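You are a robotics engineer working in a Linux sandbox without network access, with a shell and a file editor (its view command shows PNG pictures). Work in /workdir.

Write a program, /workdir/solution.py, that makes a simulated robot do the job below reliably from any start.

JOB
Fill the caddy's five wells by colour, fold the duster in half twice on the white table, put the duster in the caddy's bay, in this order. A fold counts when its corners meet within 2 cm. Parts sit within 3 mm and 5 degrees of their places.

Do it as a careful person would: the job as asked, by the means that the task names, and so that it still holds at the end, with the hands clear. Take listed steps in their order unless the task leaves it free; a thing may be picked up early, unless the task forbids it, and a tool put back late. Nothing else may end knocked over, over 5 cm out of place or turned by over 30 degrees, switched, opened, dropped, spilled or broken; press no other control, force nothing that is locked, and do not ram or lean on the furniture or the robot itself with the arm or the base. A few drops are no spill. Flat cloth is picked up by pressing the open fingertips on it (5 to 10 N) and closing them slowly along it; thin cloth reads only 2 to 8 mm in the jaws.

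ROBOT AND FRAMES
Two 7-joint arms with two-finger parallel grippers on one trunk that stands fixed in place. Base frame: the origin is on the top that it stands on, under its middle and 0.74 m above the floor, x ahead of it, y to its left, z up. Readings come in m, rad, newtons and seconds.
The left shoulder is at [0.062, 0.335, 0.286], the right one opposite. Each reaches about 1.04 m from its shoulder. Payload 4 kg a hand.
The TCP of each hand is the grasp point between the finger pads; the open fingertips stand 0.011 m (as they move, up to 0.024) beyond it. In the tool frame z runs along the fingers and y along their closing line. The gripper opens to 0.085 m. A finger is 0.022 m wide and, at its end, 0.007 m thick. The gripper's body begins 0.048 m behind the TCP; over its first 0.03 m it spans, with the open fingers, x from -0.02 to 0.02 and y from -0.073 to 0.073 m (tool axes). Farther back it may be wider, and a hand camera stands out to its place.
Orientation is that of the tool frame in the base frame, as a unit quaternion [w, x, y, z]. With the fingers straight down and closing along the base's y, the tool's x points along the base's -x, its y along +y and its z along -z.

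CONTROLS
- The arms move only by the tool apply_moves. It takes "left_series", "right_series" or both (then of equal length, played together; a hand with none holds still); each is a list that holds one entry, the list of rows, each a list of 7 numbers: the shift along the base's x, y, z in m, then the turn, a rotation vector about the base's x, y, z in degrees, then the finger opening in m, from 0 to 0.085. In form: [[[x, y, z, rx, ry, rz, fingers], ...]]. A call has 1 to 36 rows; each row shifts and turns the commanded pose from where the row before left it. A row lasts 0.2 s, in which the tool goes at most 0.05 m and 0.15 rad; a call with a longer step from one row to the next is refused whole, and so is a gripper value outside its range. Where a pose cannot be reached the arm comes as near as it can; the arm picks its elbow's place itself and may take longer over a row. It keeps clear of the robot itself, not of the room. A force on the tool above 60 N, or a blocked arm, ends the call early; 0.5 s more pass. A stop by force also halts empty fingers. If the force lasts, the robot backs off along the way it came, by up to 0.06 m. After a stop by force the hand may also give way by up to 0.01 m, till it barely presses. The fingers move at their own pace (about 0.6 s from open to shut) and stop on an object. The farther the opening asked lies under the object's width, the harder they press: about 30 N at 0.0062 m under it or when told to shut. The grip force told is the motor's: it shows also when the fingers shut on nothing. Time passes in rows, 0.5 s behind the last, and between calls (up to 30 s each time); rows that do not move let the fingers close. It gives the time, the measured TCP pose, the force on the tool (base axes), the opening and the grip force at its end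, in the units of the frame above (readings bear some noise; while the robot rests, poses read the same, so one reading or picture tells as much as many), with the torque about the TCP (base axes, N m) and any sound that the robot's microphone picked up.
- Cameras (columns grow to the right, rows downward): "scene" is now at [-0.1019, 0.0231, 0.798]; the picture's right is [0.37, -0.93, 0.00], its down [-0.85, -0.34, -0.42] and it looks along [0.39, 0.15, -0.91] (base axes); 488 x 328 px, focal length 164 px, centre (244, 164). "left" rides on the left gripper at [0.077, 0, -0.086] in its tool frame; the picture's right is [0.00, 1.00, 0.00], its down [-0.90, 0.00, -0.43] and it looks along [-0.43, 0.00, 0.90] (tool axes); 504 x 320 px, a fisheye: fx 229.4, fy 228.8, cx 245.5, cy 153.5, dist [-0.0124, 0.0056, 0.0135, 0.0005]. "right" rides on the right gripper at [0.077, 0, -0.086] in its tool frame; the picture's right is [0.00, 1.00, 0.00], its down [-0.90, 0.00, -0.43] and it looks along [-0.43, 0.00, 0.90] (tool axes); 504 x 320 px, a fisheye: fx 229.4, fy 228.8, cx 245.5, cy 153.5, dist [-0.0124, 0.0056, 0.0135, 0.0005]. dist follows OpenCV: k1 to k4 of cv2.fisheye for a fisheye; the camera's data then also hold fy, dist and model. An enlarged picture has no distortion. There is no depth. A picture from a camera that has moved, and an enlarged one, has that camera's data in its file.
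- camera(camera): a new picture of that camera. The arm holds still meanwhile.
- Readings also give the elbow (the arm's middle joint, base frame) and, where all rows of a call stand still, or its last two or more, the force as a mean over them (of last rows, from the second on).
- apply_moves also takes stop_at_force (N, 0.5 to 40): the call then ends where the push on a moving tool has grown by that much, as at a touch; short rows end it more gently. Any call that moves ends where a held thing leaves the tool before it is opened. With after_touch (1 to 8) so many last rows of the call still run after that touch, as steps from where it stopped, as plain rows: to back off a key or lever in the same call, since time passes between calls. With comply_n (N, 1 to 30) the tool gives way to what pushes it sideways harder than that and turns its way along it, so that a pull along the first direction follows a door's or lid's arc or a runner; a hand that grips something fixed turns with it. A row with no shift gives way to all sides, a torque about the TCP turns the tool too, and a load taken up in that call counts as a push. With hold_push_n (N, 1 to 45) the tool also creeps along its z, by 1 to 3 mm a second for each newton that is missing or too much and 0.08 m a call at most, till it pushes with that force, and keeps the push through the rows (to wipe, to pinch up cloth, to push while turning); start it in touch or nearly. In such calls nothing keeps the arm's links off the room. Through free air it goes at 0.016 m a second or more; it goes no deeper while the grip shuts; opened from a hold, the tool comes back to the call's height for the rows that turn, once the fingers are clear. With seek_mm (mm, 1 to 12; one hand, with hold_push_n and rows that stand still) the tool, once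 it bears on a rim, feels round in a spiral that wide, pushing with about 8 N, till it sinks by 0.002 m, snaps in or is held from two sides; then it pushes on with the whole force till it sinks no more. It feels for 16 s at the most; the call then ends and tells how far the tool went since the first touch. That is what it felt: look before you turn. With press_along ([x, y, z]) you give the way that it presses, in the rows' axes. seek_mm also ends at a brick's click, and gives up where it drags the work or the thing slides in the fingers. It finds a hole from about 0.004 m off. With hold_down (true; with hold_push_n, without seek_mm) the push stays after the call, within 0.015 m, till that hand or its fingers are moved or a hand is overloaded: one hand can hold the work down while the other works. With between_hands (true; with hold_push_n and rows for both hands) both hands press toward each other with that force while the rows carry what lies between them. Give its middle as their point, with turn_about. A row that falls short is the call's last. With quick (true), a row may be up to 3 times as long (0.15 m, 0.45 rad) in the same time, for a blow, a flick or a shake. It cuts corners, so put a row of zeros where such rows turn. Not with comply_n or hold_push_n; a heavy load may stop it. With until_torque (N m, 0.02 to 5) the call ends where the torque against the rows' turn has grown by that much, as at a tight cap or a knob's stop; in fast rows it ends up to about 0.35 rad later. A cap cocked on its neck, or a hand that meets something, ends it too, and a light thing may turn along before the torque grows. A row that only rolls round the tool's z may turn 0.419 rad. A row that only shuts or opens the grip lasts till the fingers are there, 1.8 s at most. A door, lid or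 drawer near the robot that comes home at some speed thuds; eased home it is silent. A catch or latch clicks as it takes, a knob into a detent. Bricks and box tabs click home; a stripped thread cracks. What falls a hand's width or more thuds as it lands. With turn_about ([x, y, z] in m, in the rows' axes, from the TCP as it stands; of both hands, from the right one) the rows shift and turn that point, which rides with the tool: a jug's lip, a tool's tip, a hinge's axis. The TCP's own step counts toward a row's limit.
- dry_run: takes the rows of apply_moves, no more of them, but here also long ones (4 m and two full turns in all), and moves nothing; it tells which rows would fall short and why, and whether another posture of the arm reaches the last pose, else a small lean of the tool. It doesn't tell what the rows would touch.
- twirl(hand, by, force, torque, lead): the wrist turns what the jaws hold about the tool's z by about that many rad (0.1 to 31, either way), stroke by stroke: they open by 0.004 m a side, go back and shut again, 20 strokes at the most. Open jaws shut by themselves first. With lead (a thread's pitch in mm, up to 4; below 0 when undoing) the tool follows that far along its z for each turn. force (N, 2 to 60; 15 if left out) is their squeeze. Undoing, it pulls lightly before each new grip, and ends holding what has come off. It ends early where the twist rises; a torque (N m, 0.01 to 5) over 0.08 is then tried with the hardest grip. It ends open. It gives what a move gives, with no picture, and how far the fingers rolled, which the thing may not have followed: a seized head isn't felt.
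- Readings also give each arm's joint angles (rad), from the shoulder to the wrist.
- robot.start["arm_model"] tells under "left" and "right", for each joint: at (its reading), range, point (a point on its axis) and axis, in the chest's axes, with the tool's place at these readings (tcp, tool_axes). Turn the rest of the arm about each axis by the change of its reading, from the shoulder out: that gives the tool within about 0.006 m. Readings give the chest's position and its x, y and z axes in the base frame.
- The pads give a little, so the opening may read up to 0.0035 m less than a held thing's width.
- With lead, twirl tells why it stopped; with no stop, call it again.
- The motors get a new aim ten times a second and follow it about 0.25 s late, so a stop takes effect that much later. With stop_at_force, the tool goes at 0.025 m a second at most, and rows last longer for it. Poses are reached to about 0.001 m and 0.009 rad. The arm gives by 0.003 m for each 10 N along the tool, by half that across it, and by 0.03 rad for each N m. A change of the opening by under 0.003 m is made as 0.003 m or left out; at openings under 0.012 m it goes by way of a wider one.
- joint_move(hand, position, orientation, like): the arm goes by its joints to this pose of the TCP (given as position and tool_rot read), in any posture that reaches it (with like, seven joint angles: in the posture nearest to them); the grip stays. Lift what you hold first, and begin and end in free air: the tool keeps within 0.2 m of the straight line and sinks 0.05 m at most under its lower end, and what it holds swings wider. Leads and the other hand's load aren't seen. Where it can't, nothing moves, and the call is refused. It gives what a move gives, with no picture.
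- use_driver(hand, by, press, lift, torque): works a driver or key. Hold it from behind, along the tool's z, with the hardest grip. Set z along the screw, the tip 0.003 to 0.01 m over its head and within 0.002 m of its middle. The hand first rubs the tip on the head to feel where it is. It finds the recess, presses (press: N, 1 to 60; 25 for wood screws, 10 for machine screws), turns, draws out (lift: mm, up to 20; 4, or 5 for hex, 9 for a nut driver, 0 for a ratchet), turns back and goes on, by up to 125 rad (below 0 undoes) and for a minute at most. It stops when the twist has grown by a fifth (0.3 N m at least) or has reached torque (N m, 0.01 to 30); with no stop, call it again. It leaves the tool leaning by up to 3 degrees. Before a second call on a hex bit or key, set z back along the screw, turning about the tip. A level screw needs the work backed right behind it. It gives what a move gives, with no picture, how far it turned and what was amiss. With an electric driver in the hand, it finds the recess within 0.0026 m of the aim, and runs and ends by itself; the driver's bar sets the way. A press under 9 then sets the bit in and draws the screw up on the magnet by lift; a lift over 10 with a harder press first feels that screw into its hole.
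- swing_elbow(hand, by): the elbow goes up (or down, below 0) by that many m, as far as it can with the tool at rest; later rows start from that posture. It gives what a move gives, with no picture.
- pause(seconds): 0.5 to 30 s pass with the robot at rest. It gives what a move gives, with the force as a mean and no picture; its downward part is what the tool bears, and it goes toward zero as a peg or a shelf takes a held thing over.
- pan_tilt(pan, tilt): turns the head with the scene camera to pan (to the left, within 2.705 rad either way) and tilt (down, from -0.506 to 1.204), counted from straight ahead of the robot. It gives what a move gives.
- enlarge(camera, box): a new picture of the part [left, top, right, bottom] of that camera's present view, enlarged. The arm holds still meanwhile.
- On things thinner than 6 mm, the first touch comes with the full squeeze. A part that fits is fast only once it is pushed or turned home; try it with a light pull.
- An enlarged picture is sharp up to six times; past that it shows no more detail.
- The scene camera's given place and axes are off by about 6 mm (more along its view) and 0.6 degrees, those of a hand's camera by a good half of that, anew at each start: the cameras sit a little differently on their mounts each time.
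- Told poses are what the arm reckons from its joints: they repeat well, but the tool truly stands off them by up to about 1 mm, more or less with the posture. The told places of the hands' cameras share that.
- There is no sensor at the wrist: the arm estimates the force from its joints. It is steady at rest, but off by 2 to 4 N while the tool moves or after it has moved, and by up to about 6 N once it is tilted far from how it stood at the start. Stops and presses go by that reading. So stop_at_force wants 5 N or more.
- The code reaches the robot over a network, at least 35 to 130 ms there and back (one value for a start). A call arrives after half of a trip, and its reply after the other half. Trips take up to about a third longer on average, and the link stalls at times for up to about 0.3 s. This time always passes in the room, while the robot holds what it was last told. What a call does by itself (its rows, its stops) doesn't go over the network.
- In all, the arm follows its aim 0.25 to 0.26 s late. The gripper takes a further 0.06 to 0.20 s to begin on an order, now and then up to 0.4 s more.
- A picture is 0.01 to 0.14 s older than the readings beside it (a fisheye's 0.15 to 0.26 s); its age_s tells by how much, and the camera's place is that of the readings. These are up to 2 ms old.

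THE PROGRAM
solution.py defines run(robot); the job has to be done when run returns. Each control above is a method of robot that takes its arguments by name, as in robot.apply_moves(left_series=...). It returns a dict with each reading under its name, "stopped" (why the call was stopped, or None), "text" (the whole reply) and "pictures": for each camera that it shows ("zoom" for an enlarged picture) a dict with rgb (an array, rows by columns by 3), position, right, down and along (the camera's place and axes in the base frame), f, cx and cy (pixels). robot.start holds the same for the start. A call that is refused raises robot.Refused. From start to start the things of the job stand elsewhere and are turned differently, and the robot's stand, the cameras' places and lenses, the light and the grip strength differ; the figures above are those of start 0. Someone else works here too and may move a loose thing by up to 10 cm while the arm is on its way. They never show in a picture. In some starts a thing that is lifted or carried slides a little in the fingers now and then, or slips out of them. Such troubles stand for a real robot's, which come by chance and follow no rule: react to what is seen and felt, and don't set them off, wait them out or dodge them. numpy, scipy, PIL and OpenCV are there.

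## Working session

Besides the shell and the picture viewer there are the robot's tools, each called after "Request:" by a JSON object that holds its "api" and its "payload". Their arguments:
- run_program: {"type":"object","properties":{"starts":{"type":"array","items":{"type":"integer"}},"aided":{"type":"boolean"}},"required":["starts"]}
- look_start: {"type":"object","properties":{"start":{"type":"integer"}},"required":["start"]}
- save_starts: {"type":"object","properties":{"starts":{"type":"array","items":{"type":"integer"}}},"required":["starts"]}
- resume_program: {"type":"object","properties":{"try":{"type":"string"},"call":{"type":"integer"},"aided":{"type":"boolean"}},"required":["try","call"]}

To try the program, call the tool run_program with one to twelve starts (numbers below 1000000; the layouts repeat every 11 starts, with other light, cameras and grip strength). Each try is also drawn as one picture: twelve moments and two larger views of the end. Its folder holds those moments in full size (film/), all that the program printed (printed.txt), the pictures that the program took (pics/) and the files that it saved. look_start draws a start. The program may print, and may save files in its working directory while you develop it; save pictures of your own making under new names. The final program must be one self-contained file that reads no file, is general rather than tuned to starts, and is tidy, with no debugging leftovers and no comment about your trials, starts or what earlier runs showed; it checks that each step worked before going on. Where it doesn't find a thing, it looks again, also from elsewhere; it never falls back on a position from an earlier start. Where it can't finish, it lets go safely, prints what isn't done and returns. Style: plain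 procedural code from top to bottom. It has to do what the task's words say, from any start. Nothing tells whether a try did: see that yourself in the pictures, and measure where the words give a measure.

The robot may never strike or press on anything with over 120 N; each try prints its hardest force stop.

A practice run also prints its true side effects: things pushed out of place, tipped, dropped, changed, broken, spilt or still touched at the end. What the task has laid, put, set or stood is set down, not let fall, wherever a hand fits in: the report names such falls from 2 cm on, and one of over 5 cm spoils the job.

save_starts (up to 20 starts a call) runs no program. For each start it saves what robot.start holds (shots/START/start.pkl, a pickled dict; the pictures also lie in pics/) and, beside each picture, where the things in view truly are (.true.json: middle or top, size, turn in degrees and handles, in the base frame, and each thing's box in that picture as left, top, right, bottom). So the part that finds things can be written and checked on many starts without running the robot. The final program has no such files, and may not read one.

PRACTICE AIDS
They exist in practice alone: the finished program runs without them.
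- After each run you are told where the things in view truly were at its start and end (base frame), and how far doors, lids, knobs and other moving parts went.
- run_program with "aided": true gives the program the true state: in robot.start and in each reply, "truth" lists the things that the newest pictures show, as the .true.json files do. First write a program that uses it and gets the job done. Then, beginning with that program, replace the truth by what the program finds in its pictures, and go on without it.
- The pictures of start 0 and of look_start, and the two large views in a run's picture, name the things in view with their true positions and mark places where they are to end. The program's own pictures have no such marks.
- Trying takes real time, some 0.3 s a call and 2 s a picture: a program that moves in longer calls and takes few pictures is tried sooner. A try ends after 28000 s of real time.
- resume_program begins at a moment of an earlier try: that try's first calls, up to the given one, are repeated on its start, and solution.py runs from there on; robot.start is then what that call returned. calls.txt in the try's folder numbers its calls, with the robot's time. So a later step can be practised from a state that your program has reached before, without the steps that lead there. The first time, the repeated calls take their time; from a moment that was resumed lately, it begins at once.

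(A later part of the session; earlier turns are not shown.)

```bash
cd /workdir; grep -A60 "fold 1$" runs/088_start96/log.txt | grep -v "plan\|unmoved\|refit" | cut -c1-200; echo; grep -A22 "fold 3" runs/088_start90/log.txt | cut -c1-200; echo; python3 - <<'EOF'
import json
for s in (88,89,93,97,91):
    last=None
    for l in open('/workdir/runs/088_start%d/truth.jsonl'%s):
        d=json.loads(l)
        for t in d['truth']:
            if t['name']=='care caddy':
                c=t.get('centre')
                if last is None or max(abs(a-b) for a,b in zip(c,last))>0.0015: print(s,d['n'],round(d['t']),c,t.get('yaw')); last=c
EOF
cat dev/mp.py
```

```text
[341 557s] fold 1
[347 577s] pinched [('right', 0.0254, 0.0028), ('left', 0.0258, 0.0025)] 7
[349 585s] laid True [0.0025, 0.0025] 
[352 598s] laid True [0.0025, 0.0025] 
[354 601s] elbow left [0.2788 0.2958 0.644 ] [0.271, 0.2351, 0.6372]
[355 602s] elbow right [ 0.2865 -0.1646  0.5999] [0.3299, -0.218, 0.589]
[360 610s] TRUE 16 seen [[350, -35, 11], [348, -29, 1], [358, 285, 1], [351, 280, 7]] 0.51 dist [10, 12, 309, 314, 315, 320]
[360 610s] round 1 0.5238 []
[360 610s] neat 1 [0.3111 0.1593 0.3173 0.1553] 0.5238
[364 614s] TRUE 17 side [[350, -35, 11], [348, -29, 1], [358, 285, 1], [351, 280, 7]] 0.51 dist [10, 12, 309, 314, 315, 320]
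[364 614s] tips [[0.3572, 0.2769], [0.3591, 0.2871], [0.3541, 0.2781]] True
[364 614s] gap 0.0104 left 180 [0.3508 0.2843] [ 0.6888 -0.725 ]
[368 624s] TRUE 18 side [[350, -35, 11], [348, -29, 1], [358, 285, 1], [351, 280, 7]] 0.51 dist [10, 12, 309, 314, 315, 320]
[368 624s] tips [[0.3552, -0.0283], [0.3478, -0.0284], [0.3548, -0.0304]] True
[368 624s] gap 0.0074 left 180 [ 0.3471 -0.033 ] [0.7113 0.7029]
[368 624s] slide left [  0.4276   0.1241   0.02   -17.3688   0.       0.       0.07  ] [  0.4251   0.3136   0.02   -16.3896   0.       0.       0.07  ] [0.4251 0.3136]
[375 637s] elbow left [0.2526 0.3213 0.6602] [0.26, 0.4091, 0.648]
[380 642s] TRUE 19 seen [[352, 152, 11], [350, 159, 1], [356, 465, -10], [349, 465, 4]] 0.52 dist [12, 16, 306, 306, 313, 314]
[380 642s] round 1 0.5153 []
[386 650s] TRUE 20 under [[352, 152, 11], [350, 159, 1], [356, 470, -3], [350, 465, 4]] 0.52 dist [10, 12, 306, 311, 313, 318]
[388 654s] taken 0.0028
[389 654s] TRUE 21 taken [[352, 153, 11], [350, 159, 1], [356, 473, 3], [348, 467, 10]] 0.52 dist [12, 12, 308, 314, 314, 320]
[389 654s] fold 2
[389 654s] second left [0.4148 0.4551] [0.0081 1.    ] 55 0 55
[391 659s] TRUE 22 seen [[352, 157, 11], [350, 163, 1], [356, 310, 156], [372, 280, 132]] 0.28 dist [12, 42, 174, 177, 211, 214]
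[400 675s] TRUE 23 seen [[353, 157, 11], [350, 162, 1], [355, 163, 18], [380, 186, 4]] 0.27 dist [9, 12, 18, 37, 39, 40]
[400 675s] round 2 0.26 []
[400 675s] neat 2 [0.1581 0.1584 0.1586 0.1535] 0.26
[404 684s] TRUE 24 side [[353, 157, 11], [350, 162, 1], [355, 163, 18], [380, 186, 4]] 0.27 dist [9, 12, 18, 37, 39, 40]
[404 684s] tips [[0.3633, 0.1731], [0.3482, 0.1608], [0.3572, 0.1588]] True
[404 684s] gap 0.0195 left 180 [0.3489 0.1587] [0.6915 0.7223]
[408 691s] TRUE 25 seen [[353, 157, 11], [350, 162, 1], [355, 163, 18], [380, 186, 4]] 0.27 dist [9, 12, 18, 37, 39, 40]
[408 691s] round 2 0.26 []
[408 691s] slide left [  0.4234   0.2371   0.02   -30.8679   0.       0.       0.07  ] [  0.11    -0.14     0.02   -76.5429   0.       0.       0.07  ] [ 0.11 -0.14]
[419 722s] unwind left [0.374, -0.403, 0.897, 1.81, 0.438, 1.468, -0.827] True [-1.089, -0.155, -0.079, 1.778, 0.044, 1.351, -0.309]
[421 722s] TRUE 26 seen [[4, -146, 11], [6, -141, 1], [10, -142, 18], [45, -145, 4]] 0.27 dist [10, 11, 17, 38, 39, 42]
[421 722s] round 2 0.2569 []
[421 722s] slide left [ 0.12   -0.1412  0.02   -1.2997 20.      0.      0.07  ] [-0.0042 -0.181   0.02   -0.9905 20.      0.      0.07  ] [-0.0119 -0.1808]
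[428 736s] elbow left [0.0837 0.0447 0.5946] [0.206, 0.0502, 0.5642]
[433 744s] TRUE 27 seen [[-120, -187, 5], [-114, -181, -9], [-114, -183, 15], [-79, -186, 5]] 0.26 dist [12, 16, 24, 37, 38, 41]
[433 744s] round 2 0.2578 []
[439 756s] TRUE 28 under [[-118, -188, 15], [-114, -181, 9], [-113, -182, 17], [-79, -186, 4]] 0.26 dist [8, 8, 10, 36, 37, 41]
[441 760s] taken 0.0081
[442 760s] TRUE 29 taken [[-121, -187, 14], [-116, -181, 9], [-119, -181, 16], [-84, -184, 2]] 0.27 dist [7, 8, 9, 33, 38, 39]
[442 760s] fold 3 55 0
[443 760s] TRUE 30 seen [[-121, -187, 14], [-116, -181, 9], [-119, -181, 16], [-84, -184, 2]] 0.27 dist [7, 8, 9, 33, 38, 39]
[443 760s] bite 0.0263
[448 778s] over the bay [ 0.7114 -0.7028] 0.004 [   0.1409   -0.6391    0.0467 -134.6537    0.      -35.        0.    ]
[449 778s] caddy stays 0.8454

[442 768s] fold 3 55 0
[443 768s] TRUE 26 seen [[-110, -180, 12], [-107, -178, 11], [-113, -191, 15], [-110, -187, 16]] 0.26 dist [4, 5, 8, 11, 12, 15]
[443 768s] refit [-0.008  -0.1898 -0.4478] [0.0004 0.0011 0.0021] [[0.107, -0.194], [-0.005, -0.079], [-0.122, -0.19], [-0.011, -0.296]]
[443 768s] bite 0.0273
[448 786s] over the bay [ 0.7079 -0.7063] 0.0041 [   0.1391   -0.6408    0.0467 -134.936    -0.      -35.        0.    ]
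[449 786s] caddy stays 0.7876
[451 791s] TRUE 27 laid [[126, -650, 38], [125, -647, 35], [138, -641, 42], [136, -639, 40]] 0.25 dist [3, 4, 14, 15, 16, 16]
[456 797s] caddy stays 0.7637
[457 797s] TRUE 28 seen [[142, -660, 28], [141, -655, 28], [157, -648, 27], [149, -646, 28]] 0.26 dist [5, 8, 12, 16, 17, 19]
[457 797s] neat 2 [0.1493 0.1571 0.1555 0.1564] 0.2456
[457 797s] in bay 1.0 [ 0.0027 -0.0022]
[461 802s] TRUE 29 seen [[142, -660, 28], [141, -655, 28], [157, -648, 27], [149, -646, 28]] 0.26 dist [5, 8, 12, 16, 17, 19]
[461 802s] tips [[0.1372, -0.6359], [0.1323, -0.6613], [0.1523, -0.6343]] True
[461 802s] gap inf right 180 [ 0.1598 -0.6591] [-0.702   0.7122]
[465 806s] caddy stays 0.7663
[466 806s] TRUE 30 seen [[142, -660, 28], [141, -655, 28], [157, -648, 27], [149, -646, 28]] 0.26 dist [5, 8, 12, 16, 17, 19]
[466 806s] plan 0.2586 62.1993 [-0.97 -0.26] [ 0.161  -0.0453] {'right': array([-136.1784,   20.    ,    0.    ])}
[466 806s] sites [([0.034, -0.533], -46, 'e', True, 0)] None 0 (0,) 
[473 818s] pinched [('right', 0.0337, 0.0036)] 10
[476 830s] laid True [0.0024] 
[478 838s] laid True [0.0024] 
[481 846s] elbow right [ 0.1651 -0.1983  0.6718] [0.268, -0.268, 0.6459]
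[486 854s] TRUE 31 seen [[344, -52, 27], [341, -39, 5], [300, 53, 2], [279, -1, 17]] 0.29 dist [26, 60, 74, 83, 101, 117]

88 9 20 [0.24, 0.525, 0.011] 90.0
88 99 132 [0.225, 0.517, 0.011] 86.0
89 9 21 [0.29, 0.525, 0.011] 90.0
89 149 192 [0.29, 0.523, 0.011] 91.0
89 226 294 [0.291, 0.521, 0.011] 91.0
93 9 20 [0.24, 0.525, 0.011] 90.0
93 156 206 [0.241, 0.523, 0.011] 90.0
97 10 16 [0.29, 0.625, 0.011] 90.0
97 108 132 [0.29, 0.628, 0.011] 89.0
91 9 21 [0.24, 0.525, 0.011] 90.0
# montage of raw pictures: cols width DIR:1-5,7 ...
import sys,glob,cv2,numpy as np
cols,W=int(sys.argv[1]),int(sys.argv[2]); ims=[]
for spec in sys.argv[3:]:
    d,ks=spec.split(':')
    for part in ks.split(','):
        a,b=part.split('-') if '-' in part else (part,part)
        for k in range(int(a),int(b)+1):
            for f in glob.glob('/workdir/runs/%s/s%02d_*.png'%(d,k)):
                im=cv2.imread(f); s=min(W/im.shape[1],W*0.8/im.shape[0]); im=cv2.resize(im,None,fx=s,fy=s,interpolation=cv2.INTER_AREA)
                cv2.putText(im,d[9:]+' '+f.split('/')[-1][1:-4],(3,14),0,0.5,(255,0,0),1); ims.append(im)
H=max(i.shape[0] for i in ims); rows=-(-len(ims)//cols); m=np.zeros((rows*H,cols*W,3),np.uint8)
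for k,i in enumerate(ims): r,c=divmod(k,cols); m[r*H:r*H+i.shape[0],c*W:c*W+i.shape[1]]=i
cv2.imwrite('/workdir/pics/m.png',m)
```

```bash
cd /workdir; wc -l src/*.py; cat build.sh; cat src/a_head.py src/b_arm.py
```

```text
    55 src/a_head.py
   431 src/b_arm.py
   169 src/c_see.py
   143 src/d_table.py
   300 src/e_find.py
   433 src/f_wells.py
   310 src/g_duster.py
   424 src/h_cloth.py
   606 src/i_fold.py
    60 src/z_run.py
  2931 total
#!/bin/bash
cd /workdir; cat src/*.py $@ dev/hook.py > solution.py; python3 -m py_compile solution.py && wc -l solution.py
"""Fill the caddy's wells by colour, spread and fold the duster, lay it in the caddy's bay."""
import collections
import itertools

import cv2
import numpy as np
from scipy import ndimage, optimize
from scipy.spatial.distance import cdist
from scipy.spatial.transform import Rotation

HANDS = ("left", "right")
OPEN = 0.085
UP = np.array([0.0, 0.0, 1.0])

# What the program knows at the moment: the robot, its last readings and what it has seen.
S = {}


class Stuck(Exception):
    """A step that cannot be finished."""


def unit(v):
    v = np.asarray(v, float)
    return v / (np.linalg.norm(v) + 1e-12)


def wrap(deg):
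    return (deg + 180.0) % 360.0 - 180.0


def heading(v):
    return np.degrees(np.arctan2(v[1], v[0]))


def toward(deg):
    return np.array([np.cos(np.radians(deg)), np.sin(np.radians(deg))])


def left_of(way):
    return np.array([-way[1], way[0]])


def turned(points, turn):
    return points @ np.array([toward(turn), toward(turn + 90)])


def at(xy, z):
    return np.array([xy[0], xy[1], z], float)


def other(hand):
    return HANDS[1 - HANDS.index(hand)]


# ---------------------------------------------------------------- arms
# A pose is [x, y, z, yaw, lean, side, opening]: the camera's side of the tool faces the heading
# yaw, the wrist leans that way by lean and sideways by side (degrees). Yaw is not wrapped, so that
# it also tells how the wrist is wound.

UPPER_ARM, FOREARM, WRIST_TO_TCP = 0.421, 0.314, 0.3095
CELL = 0.01
MAP_X, MAP_Y = np.arange(-0.3, 0.85, CELL), np.arange(-0.95, 0.96, CELL)
MAP = np.dstack(np.meshgrid(MAP_X, MAP_Y, indexing="ij"))
POST = [([0.01, 0, 0], [0.01, 0, 0.09], 0.05), ([0, 0, 0.1], [-0.08, 0, 0.7], 0.035)]


def make_pose(xy, z, yaw, lean=0.0, side=0.0, opening=OPEN):
    return np.array([xy[0], xy[1], z, yaw, lean, side, opening], float)


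def changed(pose, shift=(0, 0, 0), z=None, opening=None):
    new = pose.copy()
    new[:len(shift)] += shift
    if z is not None:
        new[2] = z
    if opening is not None:
        new[6] = opening
    return new


def axes_of(pose):
    return Rotation.from_euler("ZYX", pose[..., 3:6], degrees=True).as_matrix() * [1.0, -1.0, -1.0]


def tipping(way, angle):
    """The turn that tips an upright tool so that its wrist leads along way."""
    return Rotation.from_rotvec(np.cross(UP, at(way, 0)) * np.radians(angle)).as_matrix()


def oriented(pose, axes):
    """The pose with the tool's axes replaced, its yaw wound as before."""
    yaw, lean, side = Rotation.from_matrix(axes * [1, -1, -1]).as_euler("ZYX", degrees=True)
    return make_pose(pose, pose[2], pose[3] + wrap(yaw - pose[3]), lean, side, pose[6])


def wrist_of(pose):
    return pose[..., :3] - WRIST_TO_TCP * axes_of(pose)[..., 2]


def bearing(hand, pose):
    """Heading of the wrist as seen from the shoulder."""
    return heading(wrist_of(pose) - S["shoulder"][hand])


def wound(hand, pose):
    """The same pose with the yaw at which the wrist is wound least."""
    new = pose.copy()
    new[3] = bearing(hand, pose) + wrap(pose[3] - bearing(hand, pose))
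    return new


def measured_axes(hand):
    w, x, y, z = S["now"][hand + "_tool_rot"]
    return Rotation.from_quat([x, y, z, w]).as_matrix()


def measured(hand):
    """The pose that the readings give, with the opening last asked."""
    pose = oriented(S["aim"][hand], measured_axes(hand))
    pose[:3] = S["now"][hand + "_position"]
    return pose


def resync(hand):
    """Takes the aim from the readings and the winding from the last joint."""
    pose = measured(hand)
    roll = np.degrees(S["now"][hand + "_joint angles"][6]) * (-1 if hand == "left" else 1)
    expected = bearing(hand, pose) + roll
    pose[3] = expected + wrap(pose[3] - expected)
    S["aim"][hand] = pose


def posture(hand, poses):
    """Elbow, wrist and the room left to the joint limits (below 0: out of reach), elbow up."""
    poses = np.atleast_2d(poses)
    shoulder, axes, wrist = S["shoulder"][hand], axes_of(poses), wrist_of(poses)
    span = wrist - shoulder
    length, flat = np.linalg.norm(span, axis=1), np.hypot(span[:, 0], span[:, 1])
    cosine = (UPPER_ARM ** 2 + length ** 2 - FOREARM ** 2) / (2 * UPPER_ARM * length)
    rise = np.arctan2(span[:, 2], flat) + np.arccos(np.clip(cosine, -1, 1))
    out = span * [1, 1, 0] / flat[:, None]
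    elbow = shoulder + UPPER_ARM * (out * np.cos(rise)[:, None] + UP * np.sin(rise)[:, None])
    forearm = (wrist - elbow) / FOREARM
    bent = np.arccos(np.clip(np.sum(forearm * axes[:, :, 2], axis=1), -1, 1))
    hinge = np.cross(forearm, axes[:, :, 2])
    outward = np.cross(axes[:, :, 2], hinge)
    roll = np.degrees(np.arctan2(np.sum(outward * axes[:, :, 1], axis=1), np.sum(outward * axes[:, :, 0], axis=1)))
    nominal = poses[:, 3] - heading(span.T)
    roll = np.radians(nominal + wrap(roll - nominal))
    room = np.min([(length - 0.255) * 5, (0.715 - length) * 5, (flat - 0.12) * 5, 1.97 - bent, bent - 0.2,
                   2.85 - np.abs(roll), 2.98 - np.abs(np.radians(heading(span.T)))], axis=0)
    return elbow, wrist, room


def tool_balls(opening):
    """Balls (x, y, z, radius in the tool frame) that cover the fingers, the gripper and its camera."""
    finger, knuckle = opening / 2 + 0.004, 0.035 + opening * 0.25
    balls = [(0, s * finger, z, 0.011) for s in (-1, 1) for z in (0.012, -0.005)]
    balls += [(0, s * (finger + 0.008), -0.028, 0.015) for s in (-1, 1)]
    balls += [(0, s * knuckle, z, 0.02) for s in (-1, 0, 1) for z in (-0.068, -0.09)]
    balls += [(0.08, s * 0.012, -0.098, 0.024) for s in (-1, 1)] + [(0.05, 0, -0.13, 0.03)]
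    balls += [(0, 0, z, 0.045) for z in (-0.12, -0.17, -0.22, -0.27, -0.31)]
    return np.array(balls)


def to_segment(points, a, b):
    a, b = np.asarray(a, float), np.asarray(b, float)
    along = np.sum((points - a) * (b - a), axis=-1) / (np.sum((b - a) ** 2, axis=-1) + 1e-12)
    return np.linalg.norm(points - a - np.clip(along, 0, 1)[..., None] * (b - a), axis=-1)


def balls_at(poses, load=0.0):
    """The tool's balls at poses; load is how far something in the jaws hangs below the TCP."""
    poses = np.atleast_2d(poses)
    balls = tool_balls(poses[:, 6].max())
    centres = poses[:, None, :3] + np.einsum("nij,kj->nki", axes_of(poses), balls[:, :3])
    radii = balls[:, 3]
    if load:
        centres = np.concatenate([centres, poses[:, None, :3] - UP * (load - 0.02)], axis=1)
        radii = np.append(radii, 0.02)
    return centres, radii


def gap_to_robot(hand, poses, load=0.0):
    """For each pose, the arm's gap to the post, the arms' feet and its own upper arm."""
    centres, radii = balls_at(poses, load)
    elbow, wrist, _ = posture(hand, poses)
    shoulder = S["shoulder"][hand]
    parts = POST + [(s * [1, 1, 0], s, 0.052) for s in S["shoulder"].values()]
    gaps = [(to_segment(centres, a, b) - r - radii).min(1) for a, b, r in parts]
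    gaps.append((to_segment(centres, shoulder, elbow[:, None]) - 0.05 - radii).min(1))
    links = np.concatenate([np.linspace(elbow, wrist, 6), np.linspace(elbow, shoulder, 6)])
    gaps += [to_segment(links, a, b).min(0) - r - 0.05 for a, b, r in POST]
    return np.min(gaps, axis=0)


def arm_balls(hand, poses):
    """Balls that cover the whole arm at each of the poses."""
    centres, radii = balls_at(poses)
    elbow, wrist, _ = posture(hand, poses)
    links = np.concatenate([np.linspace(elbow, wrist, 6), np.linspace(elbow, S["shoulder"][hand], 7)])
    return np.concatenate([centres, links.transpose(1, 0, 2)], axis=1), np.append(radii, [0.05] * 13)


def gap_to_crossing(left, right):
    """How far the places of the left and the right hand are from where one arm would lie across the other."""
    return 0.4 * np.radians(np.maximum(*(heading((left - shoulder).T) - heading((right - shoulder).T) for shoulder in S["shoulder"].values())))


def gap_between(poses):
    """The gap between the two arms, for each of the poses of both."""
    (a, a_radii), (b, b_radii) = (arm_balls(hand, poses[hand]) for hand in HANDS)
    gaps = (np.linalg.norm(a[:, :, None] - b[:, None], axis=3) - a_radii[:, None] - b_radii).min((1, 2))
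    return np.minimum(gaps, gap_to_crossing(*(wrist_of(poses[hand]) for hand in HANDS)))


def gaps_crosswise(poses):
    """The gap between the two arms, for each pose of the left one (rows) with each of the right one."""
    (a, a_radii), (b, b_radii) = (arm_balls(hand, poses[hand]) for hand in HANDS)
    apart = cdist(a.reshape(-1, 3), b.reshape(-1, 3)).reshape(a.shape[:2] + b.shape[:2])
    return ((apart - a_radii[:, None, None]).min(1) - b_radii).min(2)


def beside_things(poses, things, load):
    """The tool's balls, the things (x, y, radius, height) near them and the level gaps between them."""
    centres, radii = balls_at(poses, load)
    flat = centres[..., :2].reshape(-1, 2)
    things = np.vstack([things, [9, 9, 0, 0]])
    near = np.all((things[:, :2] > flat.min(0) - 0.12) & (things[:, :2] < flat.max(0) + 0.12), axis=1)
    things = things[near | (things[:, 0] == 9)]
    beside = np.hypot(centres[:, :, None, 0] - things[:, 0], centres[:, :, None, 1] - things[:, 1]) - things[:, 2]
    return centres, radii, things, np.maximum(beside, 0)


def gap_to_things(poses, things, load=0.0):
    """Least gap between the tool at poses and things."""
    centres, radii, things, beside = beside_things(poses, things, load)
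    return (np.hypot(beside, np.maximum(centres[:, :, None, 2] - things[:, 3], 0)) - radii[:, None]).min()


def gap_to_table(poses):
    """For each pose, the least height over the table of the gripper's body, its camera and the wrist."""
    centres, radii = balls_at(poses)
    return (centres[:, 6:, 2] - radii[6:]).min(1)


def lowest_clear(poses, things, load, margins):
    """For each pose, the lowest z at which the tool passes over the things with the margin."""
    centres, radii, things, beside = beside_things(poses, things, load)
    over = (radii[None, :, None] + margins[:, None, None]) ** 2 - beside ** 2
    needed = np.where(over > 0, things[:, 3] + np.sqrt(np.maximum(over, 0)), -1).max(2)
    return (needed - centres[..., 2]).max(1) + poses[:, 2]


def fits(hand, poses, things, room=0.02, gap=0.01):
    """Whether the arm reaches all the poses without touching anything."""
    return (posture(hand, poses)[2].min() > room and gap_to_robot(hand, poses).min() > gap
            and gap_to_things(poses, things) > gap)


def line(start, end, step=0.04, turn=7.5):
    """Poses a row apart from start (left out) to end; the opening is set at once."""
    angle = np.degrees(Rotation.from_matrix(axes_of(start).T @ axes_of(end)).magnitude())
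    angle = max(angle, np.abs(end - start)[3:6].max())
    count = max(1, int(np.ceil(max(np.linalg.norm((end - start)[:3]) / step, angle / turn) - 1e-6)))
    poses = np.linspace(start, end, count + 1)[1:]
    poses[:, 6] = end[6]
    return poses


def through(start, stops, step=0.04):
    stops = [start] + list(stops)
    return np.concatenate([line(a, b, step) for a, b in zip(stops, stops[1:])])


def together(start, stops, step=0.02):
    """Poses a row apart for the hands in stops, which reach each stop at the same time."""
    paths = {hand: [] for hand in stops[0]}
    for stop in stops:
        count = max(len(line(start[hand], stop[hand], step)) for hand in paths)
        for hand in paths:
            paths[hand].append(np.linspace(changed(start[hand], opening=stop[hand][6]), stop[hand], count + 1)[1:])
        start = stop
    return {hand: np.concatenate(parts) for hand, parts in paths.items()}


def paced(poses, step, turn=0.135):
    """The way through poses (the first one left out), cut into rows of equal effort."""
    axes = axes_of(poses)
    turns = Rotation.from_matrix(axes[1:] @ axes[:-1].transpose(0, 2, 1)).magnitude()
    effort = np.maximum(np.linalg.norm(np.diff(poses[:, :3], axis=0), axis=1) / step, turns / turn)
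    effort = np.concatenate([[0], np.cumsum(effort + 1e-9)])
    marks = np.linspace(0, effort[-1], int(np.ceil(effort[-1])) + 1)[1:]
    rows = np.array([np.interp(marks, effort, column) for column in poses.T]).T
    rows[:, 6] = poses[-1, 6]
    return rows


def rows_of(start, poses):
    chain = np.vstack([start, poses])
    axes = axes_of(chain)
    turns = Rotation.from_matrix(axes[1:] @ axes[:-1].transpose(0, 2, 1)).as_rotvec(degrees=True)
    return np.hstack([np.diff(chain[:, :3], axis=0), turns, np.clip(chain[1:, 6:], 0, OPEN)]).tolist()


def series_of(paths, rows):
    return {hand + "_series": [rows_of(S["aim"][hand], poses[rows])] for hand, poses in paths.items()}


def padded(paths):
    """The paths made equally long by waiting at their ends, and that length."""
    count = max(len(poses) for poses in paths.values())
    return {hand: np.vstack([poses] + [poses[-1]] * (count - len(poses))) for hand, poses in paths.items()}, count


def in_reach(paths):
    """Asks the robot whether the hands can follow the paths from where they stand."""
    paths, count = padded(paths)
    try:
        reply = S["robot"].dry_run(**series_of(paths, np.round(np.linspace(0, count - 1, min(count, 36))).astype(int)))
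    except S["robot"].Refused:
        return False
    return "fall short" not in reply["text"]


def play(paths, **options):
    """Plays the poses of one or both hands; tells whether they got to the end."""
    paths, count = padded(paths)
    for part in np.array_split(np.arange(count), -(-count // 36)):
        S["now"] = S["robot"].apply_moves(**series_of(paths, part), **options)
        arrived = not S["now"]["stopped"]
        for hand, poses in paths.items():
            S["aim"][hand] = poses[part[-1]].copy()
            off = np.abs(measured(hand) - S["aim"][hand])
            missed = off[:3].max() > 0.008 or off[3:6].max() > 3
            if S["now"]["stopped"] or missed or "hold_push_n" in options:
                S["aim"][hand] = measured(hand)
            arrived = arrived and not missed
        if not arrived:
            return False
    return True


def move(hand, *stops, step=0.04, **options):
    return play({hand: through(S["aim"][hand], stops, step)}, **options)


def move_together(*stops, step=0.02, **options):
    return play(together(S["aim"], stops, step), **options)


def grip(hand, opening):
    return move(hand, changed(S["aim"][hand], opening=opening))


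def width(hand):
    return S["now"][hand + "_width"]


def rest(seconds=0.5):
    S["now"] = S["robot"].pause(seconds=seconds)


def route(hand, start, goal, shape, things, load, least):
    """A clear way round the shoulder, as low as may be, or None; shape bends it and twists the tool."""
    shoulder = S["shoulder"][hand][:2]
    a, b = start[:2] - shoulder, goal[:2] - shoulder
    t = np.linspace(0, 1, 31)
    bump = np.sin(np.pi * t)
    radius = np.linalg.norm(a) * (1 - t) + np.linalg.norm(b) * t + bump * (shape[0] * (1 - t) + shape[1] * t)
    poses = np.linspace(start, goal, len(t))
    poses[:, :2] = shoulder + radius[:, None] * toward(heading(a) * (1 - t) + heading(b) * t).T
    poses[:, 3] += bump * shape[2]
    poses[:, 6] = max(start[6], goal[6], width(hand))
    ease = np.minimum(1, 5 * bump)
    if S["wall"]:
        centres, radii = balls_at(poses)
        poses[1:-1, 0] -= np.maximum((centres[..., 0] + radii).max(1) + 0.005 + 0.019 * ease - S["edge"], 0)[1:-1]
    z = np.maximum(lowest_clear(poses, things, load, 0.003 + 0.019 * ease), least)
    z[[0, -1]] = np.maximum(z[[0, -1]], [start[2], goal[2]])
    run = np.concatenate([[0], np.cumsum(np.linalg.norm(np.diff(poses[:, :2], axis=0), axis=1))])
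    for _ in range(12):
        poses[:, 2] = (ndimage.maximum_filter1d(z, 3) - np.abs(run[:, None] - run) * (1.0 if load else 0.4)).max(1)
        if poses[:, 2].max() > 0.5:
            return None
        tight = (posture(hand, poses)[2] < 0.03 * ease - 0.03) | (gap_to_robot(hand, poses, load) < 0.022 * ease - 0.01)
        if not tight[1:-1].any():
            apart = gap_between({hand: poses, other(hand): S["aim"][other(hand)]}) > 0.025 * ease - 0.01
            return np.vstack([start, poses, goal]) if apart[1:-1].all() else None
        z = np.where(tight, poses[:, 2] + 0.025, z)
    return None


def travel(hand, goal, load=0.0, least=0.1, step=0.042, things=None):
    """Takes the hand to goal by a clear way; a load is kept low over open table. Tells if it got there."""
    start = S["aim"][hand]
    things = obstacles() if things is None else things
    far = np.linalg.norm(goal[:2] - start[:2]) > 0.1
    bends = (0.0, -0.14, -0.07, 0.07, 0.14) if load and far else (0.0,)
    ways = []
    for shapes in (itertools.product(bends, bends, (0, -50, 50) if load and far else (0,)),
                   ((b, b, twist) for b in (0.0, -0.08, 0.08, 0.16) for twist in (0, -45, 45))):
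        for shape in shapes:
            poses = route(hand, start, goal, shape, things, load, least)
            if poses is not None:
                poses = paced(poses, step, 0.1 if load else 0.135)
                ways.append((len(poses) + (drop_risk(poses, load) if load else 0), poses))
        if ways and (load or min(way[1][:, 2].max() for way in ways) < max(start[2], goal[2]) + 0.08):
            break
    for _, poses in sorted(ways, key=lambda way: way[0])[:5]:
        if in_reach({hand: poses}):
            return play({hand: poses})
    return False


def travel_together(goals, least, things):
    """Takes the hands to their goals, at the same time where their ways allow it. Tells if they got there."""
    def way(hand, bend, wait):
        poses = route(hand, S["aim"][hand], goals[hand], (bend, bend, 0), things, 0.0, least)
        return None if poses is None else np.vstack([S["aim"][hand]] * wait + [paced(poses, 0.042)])

    for waits in ((0, 0), (10, 0), (0, 10)) if len(goals) == 2 else ():
        for bends in sorted(itertools.product((0, -0.1, 0.1), repeat=2), key=lambda bends: np.abs(bends).sum()):
            ways = {hand: way(hand, bend, wait) for hand, bend, wait in zip(goals, bends, waits)}
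            if all(poses is not None for poses in ways.values()) and gap_between(padded(ways)[0]).min() > 0.008 and in_reach(ways):
                return play(ways)
    left_over = [hand for hand, goal in goals.items() if not travel(hand, goal, least=least, things=things)]
    return all(travel(hand, goals[hand], least=least, things=things) for hand in left_over)


def parked(hand):
    s = 1 if hand == "left" else -1
    return make_pose(S["shoulder"][hand][:2] + 0.3 * toward(60 * s), 0.38, 75 * s, -10, opening=S["aim"][hand][6])


def draw_in(hand):
    """Lifts the hand and draws it in before its shoulder, where the arm has room to swing."""
    now, shoulder = S["aim"][hand], S["shoulder"][hand][:2]
    move(hand, changed(now, z=max(now[2], 0.33)))
    move(hand, make_pose(shoulder + 0.36 * toward(np.clip(heading(now[:2] - shoulder), -35, 35)), 0.39, now[3], opening=now[6]))


def unwind(hand):
    """Parks the arm by its joints, elbow up and wrist unwound; tells whether that could be done."""
    goal, s = parked(hand), -1 if hand == "left" else 1
    x, y, z, w = Rotation.from_matrix(axes_of(goal)).as_quat()
    first = s * np.radians(bearing(hand, goal))
    try:
        S["now"] = S["robot"].joint_move(hand=hand, position=goal[:3].tolist(), orientation=[w, x, y, z],
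                                         like=[first, 0.2, 0, 1.5, 0, 1.4, s * np.radians(goal[3]) - first])
    except S["robot"].Refused:
        return False
    resync(hand)
    return True


def raise_elbow(hand):
    """Swings the elbow up again where it has wandered off to the side."""
    if np.linalg.norm(posture(hand, S["aim"][hand])[0][0] - S["now"][hand + "_elbow"]) > 0.06:
        trace("elbow", hand, posture(hand, S["aim"][hand])[0][0], S["now"][hand + "_elbow"])
        try:
            S["now"] = S["robot"].swing_elbow(hand=hand, by=0.3)
        except S["robot"].Refused:
            pass


def park(*hands):
    """Takes the hands up and aside, out of the head camera's view of the table's middle."""
    def away():
        return [hand for hand in hands if np.abs(S["aim"][hand] - parked(hand))[:3].max() > 0.01]

    for hand in away():
        raise_elbow(hand)
    travel_together({hand: parked(hand) for hand in away()}, 0.14, obstacles())
    for hand in away():
        trace("hard to park", hand, S["aim"][hand])
        draw_in(hand)
    for hand in away():
        if not travel(hand, parked(hand)) and not unwind(hand):
            raise Stuck(f"the {hand} arm can't get out of the way")
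    for hand in hands:
        joints = S["now"][hand + "_joint angles"]
        if not -0.35 < joints[1] < 0.1 or abs(joints[4]) > 1:
            trace("unwind", hand, joints, unwind(hand), S["now"][hand + "_joint angles"])
```

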